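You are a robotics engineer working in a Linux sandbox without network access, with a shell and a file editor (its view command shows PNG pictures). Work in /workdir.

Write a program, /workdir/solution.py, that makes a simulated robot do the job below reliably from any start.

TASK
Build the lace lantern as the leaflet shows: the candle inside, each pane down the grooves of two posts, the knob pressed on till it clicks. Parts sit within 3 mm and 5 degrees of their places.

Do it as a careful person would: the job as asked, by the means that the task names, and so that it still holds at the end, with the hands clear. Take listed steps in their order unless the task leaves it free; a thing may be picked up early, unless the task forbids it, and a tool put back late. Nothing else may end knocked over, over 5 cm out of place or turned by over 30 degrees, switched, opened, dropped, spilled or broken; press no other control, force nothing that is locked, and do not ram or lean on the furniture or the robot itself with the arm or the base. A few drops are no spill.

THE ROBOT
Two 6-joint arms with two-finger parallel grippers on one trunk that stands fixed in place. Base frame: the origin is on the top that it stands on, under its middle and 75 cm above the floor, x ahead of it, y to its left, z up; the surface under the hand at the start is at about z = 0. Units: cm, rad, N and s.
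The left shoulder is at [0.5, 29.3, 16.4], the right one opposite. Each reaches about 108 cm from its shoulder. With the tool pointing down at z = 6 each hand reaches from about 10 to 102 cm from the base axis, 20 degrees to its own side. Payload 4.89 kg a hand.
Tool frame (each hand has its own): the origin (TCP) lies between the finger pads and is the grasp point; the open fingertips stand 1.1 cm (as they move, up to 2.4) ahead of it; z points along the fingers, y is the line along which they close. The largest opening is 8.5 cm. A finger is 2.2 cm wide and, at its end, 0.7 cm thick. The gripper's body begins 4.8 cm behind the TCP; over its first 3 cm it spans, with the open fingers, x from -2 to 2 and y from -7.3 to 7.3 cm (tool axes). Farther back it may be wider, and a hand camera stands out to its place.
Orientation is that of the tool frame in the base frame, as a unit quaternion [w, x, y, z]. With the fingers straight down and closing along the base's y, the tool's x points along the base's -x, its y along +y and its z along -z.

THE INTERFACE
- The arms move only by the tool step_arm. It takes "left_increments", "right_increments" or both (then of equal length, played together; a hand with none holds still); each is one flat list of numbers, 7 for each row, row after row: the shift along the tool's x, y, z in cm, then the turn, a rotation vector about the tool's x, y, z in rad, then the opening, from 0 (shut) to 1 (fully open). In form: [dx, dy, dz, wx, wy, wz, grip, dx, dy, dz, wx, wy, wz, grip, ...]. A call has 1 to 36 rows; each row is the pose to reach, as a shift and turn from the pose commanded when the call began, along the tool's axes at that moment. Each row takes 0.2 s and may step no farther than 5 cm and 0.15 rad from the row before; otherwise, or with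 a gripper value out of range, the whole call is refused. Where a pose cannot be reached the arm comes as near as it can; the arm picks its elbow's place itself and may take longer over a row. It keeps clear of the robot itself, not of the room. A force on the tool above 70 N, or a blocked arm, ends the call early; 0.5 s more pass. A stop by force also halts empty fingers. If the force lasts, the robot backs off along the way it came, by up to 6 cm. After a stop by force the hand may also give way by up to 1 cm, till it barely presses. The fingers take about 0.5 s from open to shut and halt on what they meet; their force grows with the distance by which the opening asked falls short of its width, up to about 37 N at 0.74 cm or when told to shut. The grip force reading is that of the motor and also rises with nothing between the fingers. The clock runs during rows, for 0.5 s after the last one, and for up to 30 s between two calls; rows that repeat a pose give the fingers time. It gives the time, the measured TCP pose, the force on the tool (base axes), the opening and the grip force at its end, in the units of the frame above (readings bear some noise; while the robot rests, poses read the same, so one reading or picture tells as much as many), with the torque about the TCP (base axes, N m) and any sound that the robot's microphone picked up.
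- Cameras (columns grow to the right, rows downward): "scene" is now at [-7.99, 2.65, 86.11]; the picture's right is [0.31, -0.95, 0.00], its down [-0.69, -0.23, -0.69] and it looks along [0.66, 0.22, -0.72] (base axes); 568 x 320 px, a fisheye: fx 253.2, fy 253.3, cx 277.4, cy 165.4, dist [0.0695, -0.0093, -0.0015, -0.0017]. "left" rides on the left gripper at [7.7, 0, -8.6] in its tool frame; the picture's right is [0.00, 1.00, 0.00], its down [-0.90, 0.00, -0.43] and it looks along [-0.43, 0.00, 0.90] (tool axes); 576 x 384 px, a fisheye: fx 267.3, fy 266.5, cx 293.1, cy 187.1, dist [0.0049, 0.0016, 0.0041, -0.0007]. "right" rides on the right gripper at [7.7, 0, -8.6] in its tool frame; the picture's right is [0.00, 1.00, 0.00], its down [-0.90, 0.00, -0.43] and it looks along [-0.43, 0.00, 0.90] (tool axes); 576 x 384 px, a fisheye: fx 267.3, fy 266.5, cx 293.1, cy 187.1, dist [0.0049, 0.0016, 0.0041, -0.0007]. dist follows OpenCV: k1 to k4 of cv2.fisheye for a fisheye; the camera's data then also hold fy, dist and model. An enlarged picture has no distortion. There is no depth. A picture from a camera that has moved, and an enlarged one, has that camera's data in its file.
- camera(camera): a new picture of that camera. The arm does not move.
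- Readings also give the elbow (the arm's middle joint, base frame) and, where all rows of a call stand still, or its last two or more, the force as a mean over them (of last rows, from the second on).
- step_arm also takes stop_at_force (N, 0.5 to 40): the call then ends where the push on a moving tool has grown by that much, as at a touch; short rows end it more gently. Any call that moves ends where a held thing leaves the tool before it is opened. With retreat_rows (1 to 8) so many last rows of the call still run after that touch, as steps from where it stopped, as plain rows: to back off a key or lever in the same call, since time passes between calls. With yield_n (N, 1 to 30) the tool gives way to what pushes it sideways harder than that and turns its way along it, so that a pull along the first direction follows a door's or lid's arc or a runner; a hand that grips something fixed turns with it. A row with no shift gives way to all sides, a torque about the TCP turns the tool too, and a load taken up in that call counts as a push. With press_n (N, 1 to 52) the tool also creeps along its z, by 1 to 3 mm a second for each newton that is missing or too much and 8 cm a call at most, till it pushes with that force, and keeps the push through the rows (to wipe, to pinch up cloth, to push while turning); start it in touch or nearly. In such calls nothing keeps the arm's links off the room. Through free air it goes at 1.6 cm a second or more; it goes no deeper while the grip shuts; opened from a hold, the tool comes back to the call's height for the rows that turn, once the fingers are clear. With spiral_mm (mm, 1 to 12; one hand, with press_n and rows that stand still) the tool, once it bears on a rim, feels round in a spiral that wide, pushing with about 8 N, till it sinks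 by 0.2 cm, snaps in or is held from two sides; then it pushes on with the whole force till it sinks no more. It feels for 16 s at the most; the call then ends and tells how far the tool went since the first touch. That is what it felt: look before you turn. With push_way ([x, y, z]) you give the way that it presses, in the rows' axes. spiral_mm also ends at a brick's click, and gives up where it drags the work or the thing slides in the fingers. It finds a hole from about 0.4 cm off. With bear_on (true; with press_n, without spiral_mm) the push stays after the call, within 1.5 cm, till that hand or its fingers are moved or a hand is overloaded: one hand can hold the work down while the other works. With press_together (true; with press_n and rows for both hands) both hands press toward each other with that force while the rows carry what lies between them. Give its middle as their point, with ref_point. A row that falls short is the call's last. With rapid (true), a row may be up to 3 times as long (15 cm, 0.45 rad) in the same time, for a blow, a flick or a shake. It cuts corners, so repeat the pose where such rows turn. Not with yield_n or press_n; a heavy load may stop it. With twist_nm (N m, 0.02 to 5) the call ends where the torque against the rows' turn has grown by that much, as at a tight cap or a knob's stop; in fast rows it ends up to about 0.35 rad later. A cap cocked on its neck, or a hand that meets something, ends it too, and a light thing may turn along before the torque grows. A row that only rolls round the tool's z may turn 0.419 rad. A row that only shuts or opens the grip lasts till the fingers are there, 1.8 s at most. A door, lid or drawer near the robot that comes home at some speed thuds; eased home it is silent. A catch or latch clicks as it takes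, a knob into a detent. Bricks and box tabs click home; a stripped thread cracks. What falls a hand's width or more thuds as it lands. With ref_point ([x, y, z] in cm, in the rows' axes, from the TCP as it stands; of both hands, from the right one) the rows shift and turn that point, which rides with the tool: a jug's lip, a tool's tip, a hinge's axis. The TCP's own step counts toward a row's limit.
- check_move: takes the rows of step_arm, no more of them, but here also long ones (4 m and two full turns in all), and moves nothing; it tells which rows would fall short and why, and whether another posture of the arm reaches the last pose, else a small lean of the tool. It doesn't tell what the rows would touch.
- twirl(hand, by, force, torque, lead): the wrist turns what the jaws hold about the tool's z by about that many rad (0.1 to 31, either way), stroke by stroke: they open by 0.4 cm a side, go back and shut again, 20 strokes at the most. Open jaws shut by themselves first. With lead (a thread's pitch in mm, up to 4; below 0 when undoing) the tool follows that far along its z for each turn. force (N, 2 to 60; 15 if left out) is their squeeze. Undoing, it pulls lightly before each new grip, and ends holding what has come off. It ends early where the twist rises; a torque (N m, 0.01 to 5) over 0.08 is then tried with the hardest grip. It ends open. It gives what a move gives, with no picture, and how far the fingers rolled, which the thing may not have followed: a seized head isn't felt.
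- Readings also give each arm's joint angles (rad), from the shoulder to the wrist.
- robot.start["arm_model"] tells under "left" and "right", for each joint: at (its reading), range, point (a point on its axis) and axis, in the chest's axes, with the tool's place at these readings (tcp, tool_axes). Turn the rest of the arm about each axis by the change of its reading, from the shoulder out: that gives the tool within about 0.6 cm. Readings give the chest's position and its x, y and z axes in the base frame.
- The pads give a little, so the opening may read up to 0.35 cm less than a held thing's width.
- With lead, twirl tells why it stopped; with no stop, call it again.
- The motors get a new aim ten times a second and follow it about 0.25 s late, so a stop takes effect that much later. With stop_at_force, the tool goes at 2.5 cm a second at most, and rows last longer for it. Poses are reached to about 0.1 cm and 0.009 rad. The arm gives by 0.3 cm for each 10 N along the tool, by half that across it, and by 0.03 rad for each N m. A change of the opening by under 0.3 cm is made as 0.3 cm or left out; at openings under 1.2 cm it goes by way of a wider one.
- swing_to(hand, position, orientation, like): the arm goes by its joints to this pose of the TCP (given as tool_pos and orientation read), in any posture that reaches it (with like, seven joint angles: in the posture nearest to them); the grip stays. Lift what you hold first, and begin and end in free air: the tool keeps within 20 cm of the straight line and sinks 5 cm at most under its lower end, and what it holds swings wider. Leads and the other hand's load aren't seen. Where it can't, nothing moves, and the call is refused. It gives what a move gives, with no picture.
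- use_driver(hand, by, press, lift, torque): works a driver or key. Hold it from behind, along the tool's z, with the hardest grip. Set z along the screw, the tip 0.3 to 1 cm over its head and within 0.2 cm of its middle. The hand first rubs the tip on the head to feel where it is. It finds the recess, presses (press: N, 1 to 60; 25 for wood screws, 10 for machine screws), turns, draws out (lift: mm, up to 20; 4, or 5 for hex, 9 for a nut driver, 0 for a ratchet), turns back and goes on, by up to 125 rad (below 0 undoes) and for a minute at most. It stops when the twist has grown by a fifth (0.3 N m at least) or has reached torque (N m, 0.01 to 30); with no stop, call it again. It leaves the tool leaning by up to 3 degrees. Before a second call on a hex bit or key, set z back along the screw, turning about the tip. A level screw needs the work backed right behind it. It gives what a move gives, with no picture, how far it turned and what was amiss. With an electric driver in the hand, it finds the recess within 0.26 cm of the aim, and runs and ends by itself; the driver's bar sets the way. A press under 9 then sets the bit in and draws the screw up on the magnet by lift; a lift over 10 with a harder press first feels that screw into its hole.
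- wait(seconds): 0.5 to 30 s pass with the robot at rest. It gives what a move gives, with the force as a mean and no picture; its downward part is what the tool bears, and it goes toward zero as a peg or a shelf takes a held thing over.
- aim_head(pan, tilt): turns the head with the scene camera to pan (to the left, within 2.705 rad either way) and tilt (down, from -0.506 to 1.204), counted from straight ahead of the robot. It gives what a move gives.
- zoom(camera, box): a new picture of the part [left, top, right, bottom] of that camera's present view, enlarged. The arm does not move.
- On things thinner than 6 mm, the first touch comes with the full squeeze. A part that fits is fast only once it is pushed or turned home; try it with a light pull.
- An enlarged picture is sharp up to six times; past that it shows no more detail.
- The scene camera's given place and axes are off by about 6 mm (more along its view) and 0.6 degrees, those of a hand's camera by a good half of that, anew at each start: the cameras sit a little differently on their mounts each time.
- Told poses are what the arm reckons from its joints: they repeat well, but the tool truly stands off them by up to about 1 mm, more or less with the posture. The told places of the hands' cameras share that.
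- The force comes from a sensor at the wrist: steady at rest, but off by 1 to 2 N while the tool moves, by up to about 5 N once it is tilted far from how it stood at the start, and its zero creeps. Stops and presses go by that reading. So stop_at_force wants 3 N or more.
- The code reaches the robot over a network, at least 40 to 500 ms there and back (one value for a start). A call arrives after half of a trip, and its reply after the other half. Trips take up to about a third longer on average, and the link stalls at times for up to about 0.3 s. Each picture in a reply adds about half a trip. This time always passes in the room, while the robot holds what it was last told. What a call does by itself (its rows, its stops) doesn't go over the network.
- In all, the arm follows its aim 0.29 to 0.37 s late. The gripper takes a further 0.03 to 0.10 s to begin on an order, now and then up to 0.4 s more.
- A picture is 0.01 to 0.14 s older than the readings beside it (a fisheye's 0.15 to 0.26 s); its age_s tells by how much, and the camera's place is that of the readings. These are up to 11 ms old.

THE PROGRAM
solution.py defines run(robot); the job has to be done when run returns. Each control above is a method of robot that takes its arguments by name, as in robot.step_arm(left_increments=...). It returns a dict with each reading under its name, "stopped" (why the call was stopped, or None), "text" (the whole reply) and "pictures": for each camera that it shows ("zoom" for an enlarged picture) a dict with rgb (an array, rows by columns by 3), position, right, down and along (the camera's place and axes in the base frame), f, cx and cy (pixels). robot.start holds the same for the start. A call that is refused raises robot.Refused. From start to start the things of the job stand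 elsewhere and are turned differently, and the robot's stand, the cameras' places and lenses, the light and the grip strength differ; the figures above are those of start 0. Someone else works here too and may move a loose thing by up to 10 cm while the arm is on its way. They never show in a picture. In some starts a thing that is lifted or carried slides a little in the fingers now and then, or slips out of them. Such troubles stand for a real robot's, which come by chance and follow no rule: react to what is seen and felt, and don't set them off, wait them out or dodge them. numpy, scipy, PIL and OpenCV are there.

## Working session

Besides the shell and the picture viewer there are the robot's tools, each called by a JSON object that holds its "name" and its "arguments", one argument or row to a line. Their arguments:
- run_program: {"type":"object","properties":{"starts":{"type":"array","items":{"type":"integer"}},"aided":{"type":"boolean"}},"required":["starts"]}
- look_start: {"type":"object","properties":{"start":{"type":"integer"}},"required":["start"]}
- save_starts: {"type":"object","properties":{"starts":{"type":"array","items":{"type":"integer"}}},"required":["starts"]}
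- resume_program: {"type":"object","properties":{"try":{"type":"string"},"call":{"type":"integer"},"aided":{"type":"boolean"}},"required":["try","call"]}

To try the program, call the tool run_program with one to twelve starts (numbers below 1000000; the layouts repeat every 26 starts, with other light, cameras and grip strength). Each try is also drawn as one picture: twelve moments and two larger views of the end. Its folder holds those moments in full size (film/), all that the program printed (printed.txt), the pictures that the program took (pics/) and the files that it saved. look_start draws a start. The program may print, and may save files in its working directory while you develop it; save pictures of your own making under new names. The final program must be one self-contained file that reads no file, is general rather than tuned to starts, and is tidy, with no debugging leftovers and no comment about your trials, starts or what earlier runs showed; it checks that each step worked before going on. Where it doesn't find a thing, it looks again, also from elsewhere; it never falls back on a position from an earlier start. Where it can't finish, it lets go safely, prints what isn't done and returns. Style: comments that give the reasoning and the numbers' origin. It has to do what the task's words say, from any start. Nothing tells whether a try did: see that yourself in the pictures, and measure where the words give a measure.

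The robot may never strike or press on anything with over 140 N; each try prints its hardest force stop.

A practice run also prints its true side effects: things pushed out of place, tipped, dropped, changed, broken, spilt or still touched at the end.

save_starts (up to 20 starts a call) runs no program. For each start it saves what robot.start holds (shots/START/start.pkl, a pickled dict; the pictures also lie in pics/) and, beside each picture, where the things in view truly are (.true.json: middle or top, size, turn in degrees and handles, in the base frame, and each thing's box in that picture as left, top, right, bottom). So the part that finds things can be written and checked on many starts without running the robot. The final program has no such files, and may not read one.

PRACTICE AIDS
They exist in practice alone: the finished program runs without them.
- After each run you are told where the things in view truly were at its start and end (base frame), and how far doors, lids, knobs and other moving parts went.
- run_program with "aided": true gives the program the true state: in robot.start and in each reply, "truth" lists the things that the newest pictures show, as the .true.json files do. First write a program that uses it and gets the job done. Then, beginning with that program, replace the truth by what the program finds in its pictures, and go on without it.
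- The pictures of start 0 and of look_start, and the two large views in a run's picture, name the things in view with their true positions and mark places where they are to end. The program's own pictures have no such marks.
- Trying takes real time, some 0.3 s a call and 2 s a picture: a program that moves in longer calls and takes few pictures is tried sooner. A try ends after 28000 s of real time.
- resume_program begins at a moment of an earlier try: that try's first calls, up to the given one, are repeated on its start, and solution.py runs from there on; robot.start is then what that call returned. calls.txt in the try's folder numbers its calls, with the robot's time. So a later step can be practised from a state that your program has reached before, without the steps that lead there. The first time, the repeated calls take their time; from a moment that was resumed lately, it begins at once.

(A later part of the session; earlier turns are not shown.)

```bash
cd /workdir/dev; cat p5_find.py p6_arm.py
```

```text
# --------------------------------------------------------------------------
# Finding things in pictures
# --------------------------------------------------------------------------

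def screens_of(pieces):
    return [solid for piece in pieces for solid in piece.solids()]


def move_together(pieces, motion):
    for piece in pieces:
        piece.T = motion @ piece.T


def ladder(reach, step):
    count = int(np.ceil(reach / step - 0.3))
    return np.arange(-count, count + 1) * step


def comb(pieces, view, frame, reach, step, around):
    """The motion, from a grid along and about the axes of `frame`, that lays the pieces on the most edges."""
    points = np.vstack([piece.points() for piece in pieces])
    blur = max(0.55 * step * view.pixels_per_cm(points.mean(0)), 0.5)
    soft = cv2.GaussianBlur(view.smooth, (0, 0), blur)
    gx, gy = (cv2.Sobel(soft, cv2.CV_32F, *order) * (np.hypot(blur, 0.8) / 8) for order in ((1, 0), (0, 1)))
    # Edge direction as a doubled angle; a step of 15 grey levels gets half of the full vote.
    field = np.dstack([np.sum(gx * gx - gy * gy, 2), np.sum(2 * gx * gy, 2)])
    field /= np.sum(gx * gx + gy * gy, 2, keepdims=True) + 100

    local = carry(inverse(frame), points)
    levers = [np.linalg.norm(np.delete(local, axis, 1), axis=1).max() for axis in range(3)]
    shifts = np.array(list(itertools.product(*(ladder(r, step) for r in reach[:3]))))
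    best = -np.inf, np.zeros(6)
    for turn in itertools.product(*(ladder(r, 1.4 * step / lever) for r, lever in zip(reach[3:], levers))):
        motion = frame @ pose(turn=turn) @ inverse(frame)
        screens = [solid.moved(motion) for solid in screens_of(pieces)]
        world, along = [], []
        for piece in pieces:
            own = [solid for other, solid in zip([p for p in pieces for _ in p.kind.shape.solids], screens)
                   if other is not piece]
            shown, _, ways, _ = outline(view, piece.kind.shape, motion @ piece.T, around + own)
            world.append(carry(motion @ piece.T, shown))
            along.append(ways)
        thin = 1 + sum(map(len, world)) // 200
        world, along = np.vstack(world)[::thin], np.vstack(along)[::thin]
        wanted = np.c_[along[:, 1] ** 2 - along[:, 0] ** 2, -2 * along[:, 0] * along[:, 1]]
        votes = sample(field, view.project(world + (shifts @ frame[:3, :3].T)[:, None]))
        votes = np.sum(votes * wanted, axis=(1, 2)) / (len(world) + 10)
        if votes.max() > best[0]:
            best = votes.max(), np.r_[shifts[votes.argmax()], turn]
    return best[1]


def matches_of(pieces, view, reach, around):
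    return [Match(view, piece.kind.shape, piece.T, reach, around + screens_of(p for p in pieces if p is not piece))
            for piece in pieces]


def locate(pieces, view, frame, reach, others=(), slack=None):
    """Moves the pieces, as one body, to where the picture shows them; returns how well they fit there.

    They may be off by `reach` (three shifts and three turns in the axes of `frame`). The fine fit
    also frees what `slack` gives a width."""
    around, reach = screens_of(others), np.asarray(reach, float)
    slack = reach if slack is None else np.maximum(reach, slack)
    first = [piece.T for piece in pieces]

    def place(x):
        for piece, T in zip(pieces, first):
            piece.T = frame @ pose(x[:3], x[3:]) @ inverse(frame) @ T
        return [piece.T for piece in pieces]

    scale = view.pixels_per_cm(np.mean([piece.points().mean(0) for piece in pieces], 0))
    step = np.clip(reach[:3].max() / 7, max(0.1, 1.2 / scale), 1.0)
    x = comb(pieces, view, frame, reach, step, around)
    coarse, fine = max(0.7 * step * scale, 1.0), np.hypot(0.7, 0.02 * scale)
    for spread in np.geomspace(coarse, fine, 2 + int(np.log2(coarse / fine + 0.5))):
        place(x)
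        x, _ = settle(matches_of(pieces, view, 2 * spread + 1.5, around), place, x, slack, spread, 4)
    return agreement(pieces, view, around)


def agreement(pieces, view, around):
    """From 0 to 1: the share of the pieces' edges that the picture shows, less if little is in view."""
    spread = np.hypot(1.5, 0.05 * view.pixels_per_cm(pieces[0].points().mean(0)))
    matches = matches_of(pieces, view, 2 * spread, around)
    weights = np.concatenate([m.misfit(piece.T, spread)[1] for m, piece in zip(matches, pieces)])
    return weights.sum() / (len(weights) + 3) * min(1, 2.5 * np.mean([m.share for m in matches]))


def coloured(pieces, view, others):
    """The share of the pieces' skin in view that has their colour, less that share of the halo round them."""
    kind = pieces[0].kind
    mask, screens = view.colour(kind.colour).astype(np.float32), screens_of(others)
    skin = np.vstack([carry(piece.T, piece.kind.skin) for piece in pieces if piece.kind.colour == kind.colour])
    shares = []
    for points in (skin, carry(pieces[0].T, kind.halo)):
        points = points[view.shows(points, screens)]
        shares.append(sample(mask, view.project(points)).sum() / (len(points) + 1))
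    return shares[0] - shares[1]


def stock(kind, T):
    """A new piece, followed by the parts that stand in it if it is a holder."""
    pieces = [Piece(kind, T)]
    for place in kind.holds[1]:
        pieces.append(Piece(kind.holds[0], T @ place))
        pieces[-1].holder = pieces[0]
    return pieces


CELL = 0.5
TABLE = np.stack(np.meshgrid(np.arange(-24, 100, CELL), np.arange(-90, 104, CELL), [0.0], indexing="ij"), -1)[:, :, 0]


def uncovered(view, pieces):
    """The pixels whose line of sight reaches the table past the robot and the known pieces."""
    pixels = np.stack(np.meshgrid(*(np.arange(1, size, 3.0) for size in view.size)), -1)
    free = view.shows(view.on_plane(pixels.reshape(-1, 2), 0), screens_of(pieces), 0.4).reshape(pixels.shape[:2])
    free = cv2.resize(free.astype(np.float32), tuple(map(int, view.size)), interpolation=cv2.INTER_NEAREST)
    return np.pad(free[1:-1, 1:-1], 1)


def hunches(pieces, view, free, area):
    """Poses on the table, best first, at which the first of a group of pieces would explain the colours:
    its own colour on its skin (up to 1 point) and bare wood round it (up to 0.6)."""
    kind, origin = pieces[0].kind, inverse(pieces[0].T)
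    skin = np.vstack([carry(origin @ piece.T, piece.kind.skin) for piece in pieces if piece.kind.colour == kind.colour])
    terms = []
    for points, colour, weight in ((skin, kind.colour, 1.0), (kind.halo, "wood", 0.6)):
        mask = view.colour(colour).astype(np.float32)
        # Posts and panes are only a few pixels wide, and their fringes take on a mixed colour.
        votes = (2 * (cv2.dilate(mask, np.ones((3, 3))) if kind.holds[0] and colour != "wood" else mask) - 1) * free
        heights = points[:, 2].round(1)
        layers = {z: sample(votes, view.project(TABLE + z * UP)) * np.float32(weight / len(points)) for z in set(heights)}
        terms += [(point / CELL, layers[z]) for point, z in zip(points, heights)]
    radius = np.hypot(skin[:, 0], skin[:, 1]).max()
    period = kind.period if len(pieces) == 1 + len(kind.holds[1]) else 2 * np.pi
    best, best_yaw = np.full(area.shape, -1, np.float32), np.zeros(area.shape)
    for yaw in np.arange(0, period, min(0.12, 1.6 / radius)) if period else [0.0]:
        turn = level(0, 0, 0, yaw)[:2, :3]
        score = sum(np.roll(layer, -np.rint(turn @ point).astype(int), (0, 1)) for point, layer in terms)
        best_yaw[score > best] = yaw
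        best = np.maximum(best, score)
    best = cv2.GaussianBlur(best, (0, 0), 0.8) * area
    found = []
    while best.max() > 0.6 and len(found) < 3:
        cell = np.unravel_index(best.argmax(), best.shape)
        found.append(level(*TABLE[cell], best_yaw[cell]))
        best[np.linalg.norm(TABLE - TABLE[cell], axis=2) < max(4, radius)] = 0
    return found


def table_colour(view):
    """The table top's log ratios of red and of blue to green: it is the commonest brown before the robot."""
    points = TABLE[::4, ::4].reshape(-1, 3)
    points = points[np.linalg.norm(points - (30, 0, 0), axis=1) < 70]
    log = np.log(sample(view.smooth, view.project(points[view.shows(points)])) + 4)
    ratios = log[:, [0, 2]] - log[:, [1]]
    brown = np.all(np.abs(ratios - (0.32, -0.29)) < 0.14, axis=1)
    return np.median(ratios[brown], axis=0) if brown.sum() > 20 else np.array([0.3, -0.27])


def table_corner(wood):
    """The pose of the table's far right corner, where the walls meet: x points ahead along the right
    wall. It is the corner that takes in the most cells seen as wood (above 0) and the fewest seen as
    something else; those count less, as things on the table aren't wood either."""
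    points, votes = TABLE[::2, ::2].reshape(-1, 3), np.clip(wood[::2, ::2].ravel(), -0.15, 1)
    best = -np.inf, None
    for yaw in np.radians(np.arange(-40, 41)):
        local = points @ level(0, 0, 0, yaw)[:3, :3]
        total = np.histogram2d(local[:, 0], -local[:, 1], np.arange(-160, 161), weights=votes)[0].cumsum(0).cumsum(1)
        ahead, right = np.unravel_index(total.argmax(), total.shape)
        if total.max() > best[0]:
            best = total.max(), level(0, 0, 0, yaw) @ pose((ahead - 159, 159 - right, 0))
    return best[1]


# --------------------------------------------------------------------------
# The robot: arms and cameras
# --------------------------------------------------------------------------

class Trouble(Exception):
    """A step didn't go as planned; the robot looks again and has another go."""


class Stuck(Exception):
    """The job can't go on."""


# The camera mast between the arms: foot, bracket and leaning pole.
MAST = [rod(np.zeros(3), 6 * UP, 4.6), block((-10, -2.8, 6), (7.4, 2.8, 11.5)),
        rod(np.array([0.0, 0, 11]), np.array([-10.0, 0, 83]), 4.5)]


class Arm:
    def __init__(self, robot, name):
        self.robot, self.name = robot, name
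        root = np.add(robot.start["chest position"], robot.start["arm_model"][name]["point"][0])
        self.linkage = Linkage(1 if name == "right" else -1, root)
        self.note(robot.start)
        self.opening = self.width           # the opening asked of the fingers
        self.load, self.hold = None, None   # the piece in the hand and its pose in the tool frame
        self.partner = None

    def note(self, reply):
        w, x, y, z = reply[self.name + "_orientation"]
        self.T = pose(reply[self.name + "_tool_pos"], Rotation.from_quat([x, y, z, w]).as_rotvec())
        self.q = np.delete(reply[self.name + "_joint angles"], 2)
        self.width = reply[self.name + "_width"]
        self.force = np.array(reply[self.name + "_contact_force"])
        self.reply = reply

    def rows(self, poses):
        grip = min(self.opening / FULL_OPENING, 1.0)
        steps = [inverse(self.T) @ T for T in poses]
        return {self.name + "_increments": [float(v) for T in steps for v in (*T[:3, 3], *turn_of(T), grip)]}

    def play(self, poses, **options):
        """Runs one row for each pose. Returns why the robot stopped short, if it did."""
        poses = list(poses)
        while poses:
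            # A call takes 36 rows, and its turns have to stay under half a turn.
            turned = np.cumsum([0] + [np.linalg.norm(turn_of(inverse(a) @ b)) for a, b in zip(poses, poses[1:36])])
            count = int(np.sum(turned < 2.8))
            self.note(self.robot.step_arm(**self.rows(poses[:count]), **options))
            if self.load:
                self.load.T = self.T @ self.hold
            if self.reply["stopped"]:
                return self.reply["stopped"]
            poses = poses[count:]
        return None

    def follow(self, legs):
        """Travels along legs of joint rows, easing into and out of each."""
        pace, poses = 3.5 if self.load else 4.5, []
        for leg in legs:
            way = self.linkage.chain(leg)[0]
            effort = np.cumsum([0] + [max(np.linalg.norm(b[:3, 3] - a[:3, 3]) / pace,
                                          np.linalg.norm(turn_of(inverse(a) @ b)) / 0.135) for a, b in zip(way, way[1:])])
            if effort[-1] > 0.01:
                count = int(np.ceil(effort[-1])) + 2
                speed = np.minimum(np.minimum(np.arange(count, 0, -1), np.arange(count) + 1) / 3, 1)
                marks = np.cumsum(speed) / speed.sum() * effort[-1]
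                poses += list(self.linkage.chain(np.column_stack([np.interp(marks, effort, j) for j in leg.T]))[0])
        if not poses:
            return
        if not self.can(poses[::-1 - len(poses) // 36][::-1]):
            raise Trouble(f"the {self.name} arm can't take that way")
        self.expect(self.play(poses), poses[-1])

    def can(self, poses):
        """Whether the controller, which also keeps the robot clear of itself, would follow these poses."""
        rows = self.rows(poses)
        turns = np.reshape(rows[self.name + "_increments"], (-1, 7))[:, 3:6]
        jumps = np.flatnonzero(np.linalg.norm(np.diff(turns, axis=0), axis=1) > 3)
        rows = self.rows(poses[:jumps[0] + 1]) if len(jumps) else rows
        return "fall short" not in self.robot.check_move(**rows)["text"]

    def expect(self, stopped, T):
        if stopped or np.linalg.norm(self.T[:3, 3] - T[:3, 3]) > 1.5:
            raise Trouble(f"the {self.name} arm stopped short ({stopped})")

    def line(self, T, pace):
        rows = max(np.linalg.norm(T[:3, 3] - self.T[:3, 3]) / pace, np.linalg.norm(turn_of(inverse(self.T) @ T)) / 0.08)
        return between(self.T, T, 2 + int(rows))[1:]

    def go(self, T, pace=2.0):
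        """A straight move, at `pace` cm a row."""
        self.expect(self.play(self.line(T, pace)), T)

    def trim(self, T):
        """Goes to a pose and takes out the 1 mm and 0.009 rad that a single move may leave."""
        for _ in range(4):
            off = inverse(self.T) @ T
            if np.linalg.norm(off[:3, 3]) < 0.03 and np.linalg.norm(turn_of(off)) < 0.003:
                break
            self.go(T, 1.0)

    def feel(self, T, force, pace):
        """A straight move that ends at a touch. Returns whether it did."""
        stopped = self.play(self.line(T, pace), stop_at_force=force)
        if stopped and self.load and self.width < self.held_width / 2:
            raise Trouble(f"the {self.load.kind.name} left the fingers")
        return bool(stopped)

    def grip(self, opening):
        self.opening = opening
        self.play([self.T])

    def screens(self):
        """The arm as it hides things from another camera."""
        middles, radii = self.linkage.spheres(self.q, hand_spheres(self.width))
        feet = [self.linkage.root * (1, 1, share) for share in (0, 0.3, 0.6, 1.1)]
        return Balls(np.vstack([middles[0], feet]), np.r_[radii + 0.5, np.full(4, 7.4)])

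    def own_screens(self):
        """The arm as it hides things from its own camera: its inner links, and each finger's pad and links."""
        balls, tip, half = self.screens(), fingertip(self.width), self.width / 2
        inner = np.r_[:sum(LINK_SPHERES[:3]), -4:0]
        screens = [Balls(balls.middles[inner], balls.radii[inner])]
        for T in (self.T, self.T @ pose(turn=(0, 0, np.pi))):
            screens += [Solid.box((-1.15, half + 0.03, tip - 3.9), (1.15, half + 1.1, tip + 0.05)).moved(T),
                        Solid.box((-2.0, half + 0.3, -9), (2.0, 7.5, tip - 3.6)).moved(T)]
        return screens


class Camera:
    """The head's camera, or that of `arm`."""

    def __init__(self, robot, name, arms, arm=None):
        self.robot, self.name, self.arms, self.arm = robot, name, arms, arm
        self.mount, self.calibrated = np.eye(4), False      # how it truly sits, from how it is told to
        self.table = None
        self.wide = self.dress(robot.start["pictures"][name])
        self.in_tool = inverse(arm.T) @ self.wide.told if arm else None
        self.table = self.wide.table = table_colour(self.wide)

    def dress(self, picture):
        view = View(picture, self.mount)
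        view.table = self.table
        view.screens = [arm.screens() for arm in self.arms if arm is not self.arm]
        view.screens += self.arm.own_screens() if self.arm else []
        view.screens += [Balls(np.linspace((0, 0, 0), (-8, 0, 66), 16), np.full(16, 4.6)),
                         Solid.box((-10, -2.8, 6), (7.4, 2.8, 11.5))]
        return view

    def picture(self):
        self.wide = self.dress(self.robot.camera(camera=self.name)["pictures"][self.name])
        return self.wide

    def lens(self, T):
        """The wide view's geometry with the tool at T."""
        self.wide.told = T @ self.in_tool
        self.wide.remount(self.mount)
        return self.wide

    def enlarge(self, points, margin):
        """An enlarged picture of these points, with `margin` cm around them."""
        wide = self.lens(self.arm.T) if self.arm else self.wide
        pixels = wide.project(points)
        edge = margin * wide.pixels_per_cm(points.mean(0)) + 6
        middle = np.clip((pixels.min(0) + pixels.max(0)) / 2, 48, wide.size - 48)
        # Under 96 px, a box is enlarged beyond the six times that add detail.
        half = np.clip((pixels.max(0) - pixels.min(0)) / 2 + edge, 48, 230)
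        box = np.r_[np.maximum(middle - half, 0), np.minimum(middle + half, wide.size)]
        return self.dress(self.robot.zoom(camera=self.name, box=[int(v) for v in box])["pictures"]["zoom"])
```

```bash
cd /workdir/dev; cat p7_room.py
```

```text
# --------------------------------------------------------------------------
# The room: what stands where, how to find it, and how to get about
# --------------------------------------------------------------------------

def points_of(pieces):
    return np.vstack([piece.points() for piece in pieces])


class Room:
    def __init__(self, robot):
        self.robot = robot
        self.arms = [Arm(robot, "left"), Arm(robot, "right")]
        for arm, partner in zip(self.arms, self.arms[::-1]):
            arm.partner, arm.camera = partner, Camera(robot, arm.name, self.arms, arm)
        self.head = Camera(robot, "scene", self.arms)
        self.pieces = []
        # Large things come first: once found, they rule out false hunches for the small ones.
        self.missing = [stock(kind, np.eye(4)) for kind in (LEAFLET, BASE, FRAME, RACK, BOARD, ROOF, CANDLE, CUP, KNOB)]
        self.wood = np.zeros(TABLE.shape[:2], np.float32)
        self.seen = np.zeros(TABLE.shape[:2], bool)
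        self.corner = None
        self.chance = np.random.default_rng(0)

    def all(self, kind):
        return [piece for piece in self.pieces if piece.kind is kind]

    def others(self, pieces):
        return [piece for piece in self.pieces if piece not in pieces]

    def lantern(self):
        return self.all(BASE) + [piece for piece in self.pieces if piece.slot is not None]

    def group(self, piece):
        """What moves along if the piece is moved: its holder and the parts still in that."""
        if piece.holder is None:
            return self.lantern() if piece.kind is BASE else [piece]
        return [piece.holder] + [other for other in self.pieces if other.holder is piece.holder]

    def area(self):
        """The table's cells that lie inside the walls and within the arms' reach."""
        local = carry(inverse(self.corner), TABLE)
        return (local[..., 0] < 0) & (local[..., 1] > 0) & (np.linalg.norm(TABLE - (20, 0, 0), axis=2) < 72)

    # ---- looking for things

    def survey(self):
        # This tilt takes in the table from the arms' feet to the top of the leaflet.
        self.robot.aim_head(pan=0.0, tilt=1.1)
        self.scan(self.head)
        self.search()

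    def scan(self, camera):
        """Looks for all that is missing in one wide picture, and checks each hunch in an enlarged one."""
        view = camera.picture()
        pixels = view.project(TABLE)
        free = uncovered(view, self.pieces)
        self.wood += sample((2 * view.colour("wood") - 1).astype(np.float32) * free, pixels) * (TABLE[..., 0] > 0)
        self.corner = table_corner(self.wood)
        for group in list(self.missing):
            for T in hunches(group, view, free, self.area()):
                move_together(group, T @ inverse(group[0].T))
                close = camera.enlarge(points_of(group), 2.5)
                reach = 4 if group[0].kind is LEAFLET else 2
                fit = locate(group, close, group[0].T, (reach, reach, 0, 0, 0, 0.2 if group[0].kind.period else 0),
                             self.pieces, (0, 0, 0.1, 0, 0, 0))
                if self.convincing(group, close, fit):
                    self.lay_flat(group)
                    self.pieces += group
                    self.missing.remove(group)
                    free = uncovered(view, self.pieces)
                    break
        # A cell counts as seen when a thing on it, some 4 cm across, would have shown.
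        self.seen |= cv2.erode(sample(uncovered(view, self.all(LEAFLET)), pixels), np.ones((9, 9))) > 0.5

    def convincing(self, group, view, fit):
        return fit > 0.45 and coloured(group, view, self.others(group)) > 0.5

    def search(self):
        """Looks from new places with the hands' cameras until nothing is missing."""
        for look in range(14):
            if not self.missing:
                return
            if look in (5, 10):
                self.seen[:] = False        # a glint may have disguised it: look at everything from other sides
            for arm, legs in self.vantages():
                try:
                    arm.follow(legs)
                except Trouble:
                    continue
                self.scan(arm.camera)
                break
            if self.missing and look % 2:
                self.scan(self.head)
        if self.missing:
            raise Stuck("can't find the " + " or the ".join(group[0].kind.name for group in self.missing))

    def vantages(self):
        """Arms and their ways to postures that show much of the table not yet seen, best first."""
        cells = TABLE[::6, ::6][(self.area() & ~self.seen)[::6, ::6]]
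        middle = np.mean([piece.T[:3, 3] for piece in self.pieces] or [(30, 0, 0)], 0)
        worth = np.exp(-np.linalg.norm(cells - middle, axis=1) / 20)
        # The shoulders sweep low enough to hit posts and panes, so they hardly turn till those are found.
        turn = 1.3 if self.all(BOARD) and self.all(RACK) else 0.02
        options = []
        for arm in self.arms:
            clearance, home = self.clearance(arm), arm.q
            allowed = np.minimum(clearance.spare(home), 0)
            for _ in range(150):
                lean, dip, swivel = self.chance.uniform((-0.7, -0.5, 1.1), (0.6, 0.5, 2.0))
                elbow = self.chance.uniform(1.1, 1.9) - lean
                q = np.array([home[0] + self.chance.uniform(-turn, turn), lean, elbow, lean + elbow - dip, swivel,
                              self.chance.uniform(-2.8, 2.8)])
                (T,), _ = arm.linkage.chain(q)
                # Above the leaflet's height the hand is also clear of what isn't known yet.
                if T[2, 3] < 31 or np.any(q > JOINT_HIGH) or np.any(clearance.spare(q) < allowed - 0.1):
                    continue
                lens = arm.camera.lens(T)
                balls, radii = arm.linkage.spheres(q, hand_spheres(arm.width)[2:])
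                apart = np.r_[:sum(LINK_SPHERES[:4]), sum(LINK_SPHERES):len(radii)]
                lens.screens = [Balls(balls[0, apart], radii[apart] + 1), arm.partner.screens()]
                shown = lens.shows(cells, screens_of(self.all(LEAFLET))) & (unit(lens.eye - cells)[:, 2] > 0.6)
                options.append((worth[shown].sum() / (1 + 0.08 * np.abs(q - home).sum()), arm, clearance, q))
        for _, arm, clearance, q in sorted(options, key=lambda option: -option[0])[:25]:
            legs = clearance.route(arm.q, q, 10)
            if legs:
                yield arm, legs

    def refind(self, group, arm):
        """Finds pieces that aren't where they were thought to be, beginning with the camera at hand."""
        self.pieces = self.others(group)
        self.missing.append(group)
        self.seen[:] = False
        self.scan(arm.camera)
        if self.missing:
            self.scan(self.head)
        self.search()

    # ---- getting about

    def obstacles(self, arm, without=(), partner=True):
        walls = [block((0, -50, -5), (50, 250, 150), self.corner), block((-250, -50, -5), (50, 0, 150), self.corner)]
        blocks = [block((-100, -150, -10), (150, 150, 0)), *walls, *MAST, arm.partner.linkage.foot]
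        blocks += [b for piece in self.pieces if piece not in without and piece is not arm.load for b in piece.blocks()]
        return blocks + (arm.partner.linkage.blocks(arm.partner.q) if partner else [])

    def clearance(self, arm, extra=()):
        """For travel as things stand."""
        load = carry(arm.hold, arm.load.kind.points) if arm.load else np.zeros((0, 3))
        widths = [arm.width] if arm.load else [arm.width, arm.opening]
        return Clearance(arm.linkage, self.obstacles(arm) + list(extra), widths, TRAVEL_MARGIN, load)

    def travel(self, arm, T):
        goal = arm.linkage.joints(T)
        if goal is None:
            raise Trouble(f"the {arm.name} arm doesn't reach")
        legs = self.clearance(arm).route(arm.q, goal[0])
        if legs is None:
            # Perhaps it is the other arm that bars the way.
            alone = self.clearance(arm)
            alone.boxes = Boxes(self.obstacles(arm, partner=False))
            legs = alone.route(arm.q, goal[0])
            if legs is None:
                raise Trouble(f"the {arm.name} arm has no clear way")
            self.make_way(arm.partner, np.vstack(legs))
        arm.follow(legs)

    def make_way(self, arm, path, extra=()):
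        """Moves an idle arm off the joint rows `path` that its partner is to take, and off the boxes `extra`."""
        middles, radii = arm.partner.linkage.spheres(path[::1 + len(path) // 150], hand_spheres(FULL_OPENING))

        def gap(q):
            return (Boxes(arm.linkage.blocks(q)).distances(middles).min(axis=(0, 2)) - radii).min()

        parked = self.clearance(arm, extra)
        if gap(arm.q) > 4 and not (extra and parked.spare(arm.q)[..., -1 - len(extra):-1].min() < 0):
            return
        options = []
        for heading, lean, bend in itertools.product(np.arange(-1.6, 2.85, 0.2), (-0.75, -0.45, -0.1, 0.25), (1.2, 1.5, 1.8)):
            for roll in (arm.q[5], 0.0):
                q = np.array([heading, lean, bend - lean, bend, np.pi / 2, roll])
                if arm.linkage.chain(q)[0][0, 2, 3] > 29 and parked.spare(q).min() > 0:
                    options.append((4 * max(9 - gap(q), 0) + np.abs(q - arm.q) @ (3, 2, 2, 0, 0, 0.5), gap(q), q))
                    break
        for _, room, q in sorted(options, key=lambda option: option[0])[:30]:
            legs = self.clearance(arm).route(arm.q, q, 20) if room > 2 else None
            if legs:
                return arm.follow(legs)
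        raise Trouble(f"the {arm.name} arm can't make way")

    def calibrate(self, arm, pieces):
        """Finds how a hand's camera truly sits (it is told within 5 mm) from pictures of still pieces.

        Turning the hand shows the camera's sideways error, and raising it shows its tilt."""
        camera, middle, top = arm.camera, pieces[0].T[:3, 3], points_of(pieces)[:, 2].max()
        clearance = Clearance(arm.linkage, self.obstacles(arm, partner=False), [arm.width], TRAVEL_MARGIN)

        def stations(height):
            poses = [fingers_down((*middle[:2], height), yaw) for yaw in np.arange(0, 2 * np.pi, np.pi / 8)]
            rated = [(clearance.rating(T), T) for T in poses]
            return sorted([(q[0], T) for (cost, q), T in rated if cost < 5], key=lambda station: station[0][5])

        low = next((found for height in (17, 21, 25, 29) for found in [stations(max(height, top + 9))] if len(found) > 4), [])
        if not low:
            raise Trouble(f"the {arm.name} arm can't look round the {pieces[0].kind.name}")
        # Three turns of the hand that span at most two thirds of a circle, from the nearer end.
        spare = max(len(low) - 11, 0) // 2
        chosen = [low[index] for index in (spare, len(low) // 2, -1 - spare)]
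        chosen = chosen if arm.q[5] < chosen[1][0][5] else chosen[::-1]
        chosen += sorted(stations(chosen[0][1][2, 3] + 13), key=lambda station: abs(station[0][5] - chosen[2][0][5]))[:1]
        self.make_way(arm.partner, np.array([q for q, _ in chosen]))

        views, matches, owners = [], [], []
        for _, T in chosen:
            self.travel(arm, T)
            view = camera.enlarge(points_of(pieces), 2.5)
            reach = (2.5, 2.5, 0, 0, 0, 0.08 if pieces[0].kind.period else 0)
            fit = locate(pieces, view, pieces[0].T, reach, self.others(pieces), (0, 0, 0.6, 0.01, 0.01, 0))
            if not self.convincing(pieces, view, fit):
                self.refind(pieces, arm)
                raise Trouble(f"the {pieces[0].kind.name} has been moved")
            views.append(view)
            matches += matches_of(pieces, view, 3, screens_of(self.others(pieces)))
            owners += pieces
            self.lay_flat(pieces)
        frame, first = pieces[0].T, [piece.T for piece in pieces]

        def place(x):
            for view in views:
                view.remount(pose(x[:3], x[3:6]))
            for piece, T in zip(pieces, first):
                piece.T = frame @ pose(x[6:9], x[9:]) @ inverse(frame) @ T
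            return [piece.T for piece in owners]

        x = np.zeros(12)
        for spread in (40, 12, 4, 1.5, 0.7):
            x, _ = settle(matches, place, x, [0.3] * 3 + [0.006] * 3 + [1, 1, 0.01, 0.002, 0.002, reach[5]], spread, 4)
        self.lay_flat(pieces)
        if min(match.misfit(piece.T, 2.0)[1].mean() for match, piece in zip(matches, owners) if piece is pieces[0]) < 0.35:
            raise Trouble(f"the {pieces[0].kind.name} moved between two pictures")
        camera.mount, camera.calibrated = pose(x[:3], x[3:6]), True

    @staticmethod
    def lay_flat(pieces):
        """Sets a group back onto the table top, which a fit in one picture lets it leave a little."""
        T = pieces[0].T
        move_together(pieces, level(*T[:2, 3], 0, yaw_of(T)) @ inverse(T))
```

```bash
cd /workdir/dev; cat p8_job.py p9_debug.py
```

```text
# --------------------------------------------------------------------------
# The job
# --------------------------------------------------------------------------

class Step:
    """One picture of the leaflet: how its parts are taken and where they go.

    pinch: the point between the pads, in the part's frame; bite: how far the fingertips reach past it;
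    width: the part's width there; gap: the fingers' room on each side when open;
    rise: the lift that frees it from its store; hover: the height over its seat at which it is lined up;
    seats: for each slot, the poses in the base's frame that count as the same."""

    def __init__(self, kind, pinches, bite, width, gap, rise, hover, seats):
        self.kind, self.width, self.rise, self.hover, self.seats = kind, width, rise, hover, seats
        self.opening = min(width + 2 * gap, FULL_OPENING)
        self.reach = fingertip(width) - bite
        self.grasps = [(lean, pinch @ fingers_down((0, 0, 0), 0, lean) @ pose((0, 0, -self.reach)))
                       for pinch in pinches for lean in (0, -0.25, 0.25, -0.5, 0.5, -0.8, 0.8)]
        # Drawn back by this much, the fingertips are 1.5 cm over the part's top.
        self.back = kind.height - pinches[0][2, 3] + bite + 1.5


def turns(count, T=np.eye(4)):
    return [level(0, 0, 0, 2 * np.pi * index / count) @ T for index in range(count)]


CUP_SEAT = 1.65
CANDLE_SEAT = 1.95
STEPS = [
    Step(CUP, turns(12, pose((0, 0, 1.35))), 0.55, 4.8, 1.2, 3.0, 1.5, [turns(12, pose((0, 0, CUP_SEAT)))]),
    Step(CANDLE, turns(12, pose((0, 0, 3.4))), 1.2, 3.8, 1.2, 3.0, 2.3, [turns(12, pose((0, 0, CANDLE_SEAT)))]),
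    Step(POST, turns(4, pose((0, 0, 11.8))), 1.8, 1.8, 0.9, 4.0, 2.5,
         [[T] for T in turns(4, pose((-PITCH, -PITCH, 0.7)))]),
    Step(PANE, turns(2, pose((0, 0, 10.3))), 1.8, 0.3, 0.95, 5.0, 13.7,
         [[T, T @ level(0, 0, 0, np.pi)] for T in turns(4, pose((0, -PITCH, BASE_TOP)))]),
    Step(FRAME, [T @ flip for T in turns(4, pose((0, PITCH, 0.72))) for flip in turns(2)], 0.5, 2.6, 1.1, 3.0, 2.2,
         [turns(4, pose((0, 0, POST_TOP)))]),
    Step(ROOF, turns(8, pose((0, 0, 5.2))), 0.8, 2.6, 1.2, 3.0, 2.0, [turns(4, pose((0, 0, 14.5)))]),
    Step(KNOB, turns(12, pose((0, 0, 2.0))), 1.2, 2.75, 1.2, 3.0, 2.0, [turns(12, pose((0, 0, 20.5)))]),
]
FAR = 7.0       # the first look at a part is from this much farther back, to take in its surroundings
ABOVE = 2.5     # and the first look at the lantern from this much above the hover


class Plan:
    def __init__(self, step, arm, piece, grasp, slot, seat, path):
        self.step, self.arm, self.piece, self.grasp = step, arm, piece, grasp
        self.slot, self.seat, self.path = slot, seat, path


class Job:
    def __init__(self, robot):
        self.room = Room(robot)
        self.builders, self.last_arm = self.room.arms, None

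    # ---- planning

    def loose(self, step):
        return [piece for piece in self.room.all(step.kind) if piece.slot is None]

    def free_seats(self, step):
        taken, base = {piece.slot for piece in self.room.all(step.kind)}, self.room.all(BASE)[0]
        return [(slot, base.T @ T) for slot, poses in enumerate(step.seats) if slot not in taken for T in poses]

    def plans(self, step, arms, seats, hover, extra=()):
        """Ways to take one of the step's parts to one of the seats, the easiest first."""
        options = []
        for arm in arms:
            for piece in self.loose(step):
                blocks = self.room.obstacles(arm, [piece], partner=False)
                at_seat = Clearance(arm.linkage, blocks, [step.width, step.opening], 0.08)
                at_store = Clearance(arm.linkage, blocks + list(extra), [step.width, step.opening], 0.08)
                rated = {}
                for lean, grasp in step.grasps:
                    T = piece.T @ grasp
                    cost, pick = at_store.rating([T @ pose((0, 0, -step.back - FAR)), T @ pose((0, 0, -step.back)),
                                                  T, shifted(T, step.rise * UP)])
                    for slot, seat in seats if pick is not None else []:
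                        T = seat @ grasp
                        key = tuple(np.rint(100 * T).ravel())
                        if key not in rated:
                            rated[key] = at_seat.rating([shifted(T, z * UP) for z in (hover + ABOVE, hover / 2, 0)])
                        put_cost, put = rated[key]
                        if put is not None:
                            # Leaning hands hold less surely; turning the wrist and changing arms take time.
                            effort = abs(put[0, 5] - pick[0, 5]) + np.abs(pick[0] - arm.q) @ (1, 1, 1, 0, 0, 1)
                            total = cost + put_cost + 16 * abs(lean) + 0.3 * effort + 4 * (arm is not self.last_arm)
                            options.append((total, arm, piece, grasp, slot, seat, blocks, pick, put))
        options.sort(key=lambda option: option[0])
        for _, arm, piece, grasp, slot, seat, blocks, pick, put in options[:40]:
            load = carry(inverse(grasp), piece.kind.points)
            legs = Clearance(arm.linkage, blocks, [step.width], TRAVEL_MARGIN, load).route(pick[-1], put[0], 15)
            if legs:
                yield Plan(step, arm, piece, grasp, slot, seat, np.vstack([pick, *legs, put]))

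    def plan(self, step, arms):
        return next(self.plans(step, arms, self.free_seats(step), step.hover), None)

    def rehearse(self):
        """Plans the whole build. Returns the plans, and the steps for which there is none."""
        before = [(piece, piece.T, piece.slot) for piece in self.room.pieces]
        plans, awkward, last_arm = [], [], self.last_arm
        for step in STEPS:
            for _ in self.loose(step):
                plan = self.plan(step, self.builders)
                (plans if plan else awkward).append(plan or step)
                piece = plan.piece if plan else self.loose(step)[0]
                piece.slot, piece.T = (plan.slot, plan.seat) if plan else self.free_seats(step)[0]
                self.last_arm = plan.arm if plan else self.last_arm
        for piece, T, slot in before:
            piece.T, piece.slot = T, slot
        self.last_arm = last_arm
        return plans, awkward

    def finished_lantern(self):
        T = self.room.all(BASE)[0].T
        return [block((-6.5, -6.5, 0), (6.5, 6.5, 16.5), T), block((-3, -3, 0), (3, 3, 24), T)]

    def relay_plan(self, step):
        """A plan that sets a part down on bare table where a building arm can take it upright."""
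        room, piece = self.room, self.loose(step)[0]
        home, radius = piece.T, np.linalg.norm(piece.kind.points[:, :2], axis=1).max()
        bare = cv2.blur((room.wood > 0).astype(np.float32), (int(2 * (radius + 1) / CELL),) * 2) > 0.93
        spots = TABLE[::5, ::5][(bare & room.area())[::5, ::5]]
        fixtures = [b for other in room.others([piece]) for b in other.blocks()] + MAST[:2]
        gaps = Boxes(fixtures + [arm.linkage.foot for arm in room.arms]).distances(spots + 2 * UP).min(1) - radius
        costs = 3 * np.maximum(6 - gaps, 0) + 0.2 * np.linalg.norm(spots - (home + room.all(BASE)[0].T)[:3, 3] / 2, axis=1)
        for spot in spots[np.argsort(costs)][np.sort(costs) < costs.min() + 14][:40]:
            piece.T = level(*spot, yaw_of(home))
            onward = next(self.plans(step, self.builders, self.free_seats(step), step.hover, self.finished_lantern()), None)
            piece.T = home
            if onward and tilt_of(onward.grasp) > np.pi - 0.1:
                seats = [(None, level(*spot, yaw_of(home)) @ T) for T in turns(12)]
                plan = next(self.plans(step, room.arms, seats, 1.5), None)
                if plan:
                    return plan
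        return None

    # ---- looking closely

    def inspect(self, arm, pieces, reach):
        """Measures pieces at rest with a hand's camera. If they have gone, finds them anew."""
        room = self.room
        view = arm.camera.enlarge(points_of(pieces), reach + 0.5)
        turn = min(reach / 10, 0.15) if pieces[0].kind.period else 0
        fit = locate(pieces, view, pieces[0].T, (reach, reach, 0, 0, 0, turn), room.others(pieces),
                     (0, 0, 0.1, 0, 0, 0))
        if not room.convincing(pieces, view, fit):
            room.refind(room.group(pieces[0]), arm)
            raise Trouble(f"the {pieces[0].kind.name} isn't where it was")
        return view

    def face(self, post, view):
        """Turns a post's pose by the quarters that bring its grooves where the picture shows them."""
        first, fits = post.T, []
        for T in turns(4):
            post.T = first @ T
            fits.append((locate([post], view, post.T, (0.1, 0.1, 0, 0, 0, 0), self.room.others([post]),
                                (0, 0, 0, 0, 0, 0.03)), post.T))
        post.T = max(fits, key=lambda fit: fit[0])[1]

    def sight(self, plan, reach):
        """Measures the lantern and the part in the hand in one picture, so that the camera's errors cancel."""
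        room, arm, piece = self.room, plan.arm, plan.piece
        lantern = room.lantern()
        view = arm.camera.enlarge(points_of(lantern + [piece]), 1.0)
        # Between the pads a part can slide and swing, but it stays flat against them.
        pinch = arm.T @ pose((0, 0, plan.step.reach))
        held = locate([piece], view, pinch, (0.4, 0, 0.9, 0, 0.12, 0), lantern, (0, 0.1, 0, 0.02, 0, 0.05))
        if held < 0.35:
            raise Trouble(f"the {piece.kind.name} doesn't show in the hand")
        arm.hold = inverse(arm.T) @ piece.T
        fit = locate(lantern, view, lantern[0].T, (reach, reach, 0, 0, 0, reach / 20), room.others(lantern))
        if fit < 0.3:
            raise Trouble("the lantern isn't where it was")

    # ---- handling

    def fetch(self, plan, replan):
        """Takes up a part. `replan` chooses the grasp again once the part has been seen from near by."""
        room, arm, step = self.room, plan.arm, plan.step
        room.make_way(arm.partner, plan.path)
        arm.opening = step.opening
        room.travel(arm, plan.piece.T @ plan.grasp @ pose((0, 0, -step.back - FAR)))
        group = room.group(plan.piece)
        view = self.inspect(arm, group, 2.0)
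        for post in (piece for piece in group if piece.kind is POST):
            self.face(post, view)
        plan = replan(arm)
        if plan is None:
            raise Trouble(f"the {step.kind.name} needs another plan")
        piece = plan.piece
        room.make_way(arm.partner, plan.path)
        room.travel(arm, piece.T @ plan.grasp @ pose((0, 0, -step.back)))
        self.inspect(arm, [piece], 0.6)

        T = piece.T @ plan.grasp
        arm.trim(T @ pose((0, 0, -step.back + 1)))
        if arm.feel(T, 8, 0.5):
            arm.go(T @ pose((0, 0, -step.back)))
            raise Trouble(f"the fingers met something on their way to the {step.kind.name}")
        arm.trim(T)
        arm.grip(0.0)
        # The pads give by up to 0.35 cm.
        if not step.width - min(0.45, 0.7 * step.width) < arm.width < step.width + 0.3:
            arm.grip(step.opening)
            arm.go(T @ pose((0, 0, -step.back)))
            raise Trouble(f"the fingers missed the {step.kind.name}")
        arm.load, arm.hold, arm.held_width = piece, inverse(plan.grasp), arm.width
        piece.holder = None
        arm.go(shifted(arm.T, step.rise * UP), 0.8)
        return plan

    def release(self, plan):
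        arm = plan.arm
        arm.load = None
        arm.grip(plan.step.opening)
        arm.go(arm.T @ pose((0, 0, -plan.step.back - 1)), 1.2)

    def set_down(self, plan):
        arm = plan.arm
        self.room.travel(arm, shifted(plan.seat, (1.5 + ABOVE) * UP) @ inverse(arm.hold))
        arm.feel(shifted(plan.seat, -0.5 * UP) @ inverse(arm.hold), 4, 0.25)
        self.release(plan)
        Room.lay_flat([plan.piece])

    def build_in(self, plan):
        room, arm, step, piece = self.room, plan.arm, plan.step, plan.piece
        base = room.all(BASE)[0]
        seat = inverse(base.T) @ plan.seat

        def over(height):
            return shifted(base.T @ seat, height * UP) @ inverse(arm.hold)

        room.travel(arm, over(step.hover + ABOVE))
        self.sight(plan, 1.0)
        for attempt in range(4):
            arm.trim(over(step.hover))
            self.sight(plan, 0.3)
            arm.trim(over(step.hover - 0.2))
            touched = arm.feel(over(max(step.hover - 2.5, 0) or -0.4), 6, 0.2)
            if not touched and step.hover > 2.5:
                touched = arm.feel(over(0.7), 8, 0.45) or arm.feel(over(-0.4), 6, 0.2)
            proud = piece.T[2, 3] - seat[2, 3]
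            print(f"   touched {touched} proud {proud:.2f} off {(inverse(base.T @ seat) @ piece.T)[:2, 3].round(2)} force {arm.force} {arm.reply['text'][:300]!r}")
            if step.kind is KNOB:
                arm.feel(over(-1.2), 32, 0.08)
                print(f"   pressed {piece.T[2, 3] - seat[2, 3]:.2f}", arm.reply["text"])
                break
            if proud < 0.3:
                break
            arm.go(over(step.hover), 0.5)
        self.release(plan)
        piece.T, piece.slot = base.T @ seat, plan.slot

    # ---- the whole

    def ready(self, arm, piece):
        """Calibrates a camera before its first use."""
        if not arm.camera.calibrated:
            self.room.calibrate(arm, self.room.lantern() if arm in self.builders else [piece])
        self.last_arm = arm

    def relay(self, step):
        plan = self.relay_plan(step)
        if plan is None:
            raise Stuck(f"no arm can bring the {step.kind.name} to the lantern")
        self.ready(plan.arm, plan.piece)
        seats = [(None, plan.seat @ T) for T in turns(12)]
        self.set_down(self.fetch(plan, lambda arm: next(self.plans(step, [arm], seats, 1.5), None)))

    def place(self, step):
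        plan = self.plan(step, self.builders)
        if plan is None:
            return self.relay(step)
        if not plan.arm.camera.calibrated:
            return self.ready(plan.arm, plan.piece)
        self.last_arm = plan.arm
        self.build_in(self.fetch(plan, lambda arm: self.plan(step, [arm])))

    def persist(self, action, step):
        for attempt in range(5):
            try:
                return action(step)
            except Trouble as trouble:
                print(f"Trying again: {trouble}.")
                if any(arm.load for arm in self.room.arms):
                    raise Stuck(str(trouble))
        raise Stuck(f"five tries at the {step.kind.name} failed")

    def prepare(self):
        """An arm whose shoulder would sweep through the lantern doesn't build. It hands over what the
        other can't reach, and stands aside while it still can."""
        room = self.room
        middle = room.all(BASE)[0].T[:2, 3]
        self.builders = [arm for arm in room.arms if np.linalg.norm(middle - arm.linkage.root[:2]) > SHOULDER_SWEEP + 10.5]
        plans, awkward = self.rehearse()
        for step in awkward:
            self.persist(self.relay, step)
        plans = self.rehearse()[0] if awkward else plans
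        for arm in room.arms:
            if arm not in self.builders:
                room.make_way(arm, np.vstack([plan.path for plan in plans]), self.finished_lantern())

    def run(self):
        self.room.survey()
        self.prepare()
        for step in STEPS:
            while self.loose(step):
                self.persist(self.place, step)


def run(robot):
    job = Job(robot)
    try:
        job.run()
        print("The lantern is built.")
    except (Stuck, Trouble) as reason:
        print(f"Not done: {reason}.")


# ---- DEBUG
import time as _time, traceback as _tb, pickle as _pk
np.set_printoptions(precision=2, suppress=True, linewidth=170)
_S = {"n": 0, "clock": 0, "t0": _time.time(), "calls": 0, "pics": 0}
def _fmt(T): return f"[{T[0,3]:.2f} {T[1,3]:.2f} {T[2,3]:.2f} yaw {np.degrees(yaw_of(T)):.1f} tilt {np.degrees(min(tilt_of(T),np.pi-tilt_of(T))):.1f}]"
_print = print
def _log(*a):
    with open("log.txt", "a") as f: _print(f"{_S['clock']:6.1f} c{_S['calls']}", *a, file=f)
def print(*a):
    _log(*a)
    if not str(a[0]).startswith(" "): _print(*a)
_locate = locate
def locate(pieces, view, frame, reach, others=(), slack=None):
    before = pieces[0].T
    fit = _locate(pieces, view, frame, reach, others, slack)
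    d = inverse(frame) @ pieces[0].T @ inverse(before) @ frame
    if reach[0] > 0.11:
        _S["n"] += 1
        col = coloured(pieces, view, [p for p in others if p not in pieces])
        _log(f"  loc#{_S['n']} p{_S['pics']} {pieces[0].kind.name}x{len(pieces)} fit {fit:.2f} col {col:.2f} d {d[:3,3]} {1000*turn_of(d).round(3)} -> {_fmt(pieces[0].T)}")
        im = view.rgb[:, :, ::-1].copy()
        for m, p in zip(matches_of(pieces, view, 3, screens_of(others)), pieces):
            for u, w in zip(m.pixels, m.misfit(p.T, 1.5)[1]):
                cv2.circle(im, (int(u[0] * 8), int(u[1] * 8)), 10, (0, 255, 0) if w > 0.3 else (0, 0, 255), -1, cv2.LINE_AA, 3)
        cv2.imwrite(f"L{_S['n']:03d}.jpg", im)
    else:
        _log(f"  face {np.degrees(yaw_of(pieces[0].T)):.0f} {fit:.2f}")
    return fit
def _wrap(cls, name, show):
    inner = getattr(cls, name)
    def outer(self, *a, **k):
        _log(name, show(self, *a, **k))
        return inner(self, *a, **k)
    setattr(cls, name, outer)
_wrap(Job, "fetch", lambda s, p, r: f"{p.step.kind.name} {p.arm.name} {_fmt(p.piece.T @ p.grasp)}")
_wrap(Job, "build_in", lambda s, p: f"{p.step.kind.name} {p.arm.name} slot {p.slot} width {p.arm.width} {_fmt(p.seat @ p.grasp)}")
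_wrap(Job, "set_down", lambda s, p: f"{p.step.kind.name} {_fmt(p.seat)}")
_wrap(Room, "scan", lambda s, c: f"{c.name} missing {[g[0].kind.name for g in s.missing]}")
_wrap(Room, "calibrate", lambda s, a, p: a.name)
_cal = Room.calibrate
def _c(self, arm, pieces):
    _cal(self, arm, pieces); _log("mount", arm.camera.mount[:3, 3], 1000 * turn_of(arm.camera.mount), _fmt(pieces[0].T))
Room.calibrate = _c
_trim = Arm.trim
def _t(self, T):
    c = _S["calls"]; _trim(self, T); off = inverse(self.T) @ T
    _log(f"  trim {_S['calls'] - c} calls, left {off[:3,3]} {1000 * turn_of(off)}")
Arm.trim = _t
class _Spy:
    def __init__(self, robot): self._r = robot; self.start = robot.start; self.Refused = robot.Refused
    def __getattr__(self, name):
        f = getattr(self._r, name)
        def g(**k):
            r = f(**k); _S["calls"] += 1; _S["clock"] = r.get("clock", _S["clock"]); _S["pics"] += len(r.get("pictures") or {})
            if r.get("stopped"): _log("  STOP", r["stopped"])
            if name == "check_move" and "fall short" in r["text"]: _log("  CHECK", r["text"][:300])
            extra = {a: b for a, b in r.items() if "sound" in a or "hear" in a}
            if extra: _log("  SOUND", extra)
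            return r
        return g
_run = run
def run(robot):
    try: _run(_Spy(robot))
    except Exception: print(_tb.format_exc())
    print("END real", round(_time.time() - _S["t0"]), "cpu", round(_time.process_time()), "pics", _S["pics"])
```

```bash
cd /workdir; ls; ls tries 2>/dev/null | tail; ls runs 2>/dev/null | tail -20; cat dev/lib.py dev/truth.py dev/t_seed.py dev/t_plan.py dev/L.sh dev/mont.py
```

```text
dev
pics
runs
shots
solution.py
start0
002_start1
004_start0
005_start0
006_start0
007_start0
008_start2
009_start2
010_start2
011_start0
import os
for _p in ('p1_geom','p2_view','p3_parts','p4_reach','p5_find','p6_arm','p7_room','p8_job'):
    if os.path.exists(f'/workdir/dev/{_p}.py'): exec(compile(open(f'/workdir/dev/{_p}.py').read(),_p,'exec'))
from truth import things,start
from util import *
import time
np.set_printoptions(precision=3,suppress=True,linewidth=170)
NAMES={'lantern base':BASE,'candle cup':CUP,'flameless candle':CANDLE,'corner post':POST,'lace pane':PANE,'top frame':FRAME,'lantern roof':ROOF,'roof knob':KNOB,'leaflet':LEAFLET,'pane rack':RACK,'post board':BOARD}
def true_pieces(T):
    P=[Piece(NAMES[t['name']],level(*t['centre'][:2],t['foot_top_z'][0],np.radians(t['yaw']))) for t in T if t['name'] in NAMES]
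    for h,k in ((RACK,PANE),(BOARD,POST)):
        parts=[p for p in P if p.kind is k]
        if not any(p.kind is h for p in P): P.append(Piece(h,level(*np.mean([p.T[:2,3] for p in parts],0),0,yaw_of(parts[0].T))))
        for p in parts: p.holder=[q for q in P if q.kind is h][0]
    return P
import json,glob,pickle,numpy as np
def things(s):
    out=[]
    for f in sorted(glob.glob(f'/workdir/shots/{s}/pics/*.true.json')):
        for t in json.load(open(f))['things']:
            if not any(t['name']==o['name'] and np.allclose(t['centre'],o['centre'],atol=.3) for o in out): out.append(t)
    return out
def start(s): return pickle.load(open(f'/workdir/shots/{s}/start.pkl','rb'))
if __name__=='__main__':
    import collections
    names=collections.Counter()
    for s in range(26):
        T=things(s); c=collections.Counter(t['name'] for t in T); names.update(c)
        miss=[n for n,k in (('lantern base',1),('candle cup',1),('flameless candle',1),('corner post',4),('lace pane',4),('top frame',1),('lantern roof',1),('roof knob',1),('leaflet',1),('pane rack',1)) if c[n]!=k]
        r=[t for t in T if t['name']=='pane rack']; off=[]
        if r:
            a=np.radians(r[0]['yaw']); R=np.array([[np.cos(a),np.sin(a)],[-np.sin(a),np.cos(a)]])
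            off=sorted([tuple(np.round(R@(np.array(t['centre'][:2])-r[0]['centre'][:2]),1)[::-1].tolist()) for t in T if t['name']=='lace pane'])
        S=start(s)
        print(s,miss,off,S['left_joint angles'][0],S['right_joint angles'][0],S['left_joint angles'][4:6],S['right_joint angles'][4:6],S['arm_model']['left']['point'][0],S['chest position'])
    print(names)
exec(open('/workdir/dev/t_plan.py').read().split("if __name__")[0])
for s in range(26):
    J,R=setup(s); v=R.head.wide; P=R.pieces; known=[]; out=f'{s}'
    for k in (LEAFLET,BASE,FRAME,RACK,BOARD,ROOF,CANDLE,CUP,KNOB):
        H=hunches(stock(k,np.eye(4)),v,uncovered(v,known),R.area())
        tr=[p for p in P if p.kind is k]
        hit=[np.linalg.norm(T[:2,3]-tr[0].T[:2,3])<3 for T in H]
        out+=f' {k.name[-5:]}:'+''.join('*' if h else '-' for h in hit).ljust(3)
        if any(hit): known+=R.group(tr[0]) if k not in (RACK,BOARD) else tr+[p for p in P if p.holder is tr[0]]
    print(out)
exec(open('/workdir/dev/lib.py').read())
import sys
class Fake:
    def __init__(s,n): s.start=start(n)
def setup(s):
    J=Job(Fake(s)); R=J.room; R.pieces=true_pieces(things(s)); R.missing=[]
    if not R.all(CANDLE): R.pieces.append(Piece(CANDLE,level(12,28,0)))
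    v=R.head.wide; free=uncovered(v,R.pieces)
    R.wood+=sample((2*v.colour('wood')-1).astype(np.float32)*free,v.project(TABLE))*(TABLE[...,0]>0); R.corner=table_corner(R.wood)
    return J,R
if __name__=='__main__':
  for s in (list(map(int,sys.argv[1:])) or range(26)):
    t=time.time(); J,R=setup(s); b=R.all(BASE)[0]
    J.builders=[a for a in R.arms if np.linalg.norm((b.T[:3,3]-a.linkage.root)[:2])>32]
    plans,awk=J.rehearse()
    out=f'{s} {R.corner[:2,3].round()} {np.degrees(yaw_of(R.corner)):.0f} '+''.join(a.name[0] for a in J.builders)+' '+' '.join(p.step.kind.name[:2]+p.arm.name[0].upper()+(f'{np.pi-tilt_of(p.grasp):.2f}' if tilt_of(p.grasp)<3.1 else '') for p in plans)
    for st in awk:
        p=J.relay_plan(st) if st.kind not in (POST,PANE) else None
        out+=f' | {st.kind.name} {J.loose(st)[0].T[:2,3]} -> '+(f'{p.arm.name} {p.seat[:2,3]} lean {np.pi-tilt_of(p.grasp):.2f}' if p else 'NONE')
        if p: p.piece.T=p.seat
    print(out,f'{time.time()-t:.0f}s',flush=True)
#!/bin/bash
# L.sh run cols size n n n
d=$(ls -d /workdir/runs/$1*); c=$2; s=$3; shift 3
python3 /workdir/dev/mont.py m1 $c $s 0 $(for n in "$@"; do printf "$d/L%03d.jpg " $n; done)
import sys
from PIL import Image, ImageDraw
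def mont(out,files,cols=3,size=576,rot=False):
    ims=[Image.open(f).convert('RGB') for f in files]
    h=max(int(im.size[1]*size/im.size[0]) for im in ims)
    M=Image.new('RGB',(size*cols,h*((len(files)+cols-1)//cols)))
    for i,(f,im) in enumerate(zip(files,ims)):
        if rot: im=im.rotate(180)
        im=im.resize((size,int(im.size[1]*size/im.size[0])),Image.LANCZOS)
        ImageDraw.Draw(im).text((4,4),'/'.join(f.split('/')[-2:]),fill=(255,255,0))
        M.paste(im,(size*(i%cols),h*(i//cols)))
    M.save(out)
if __name__=='__main__':
    a=sys.argv[1:]
    mont('/workdir/pics/'+a[0]+'.png',a[4:],int(a[1]),int(a[2]),int(a[3]))
```

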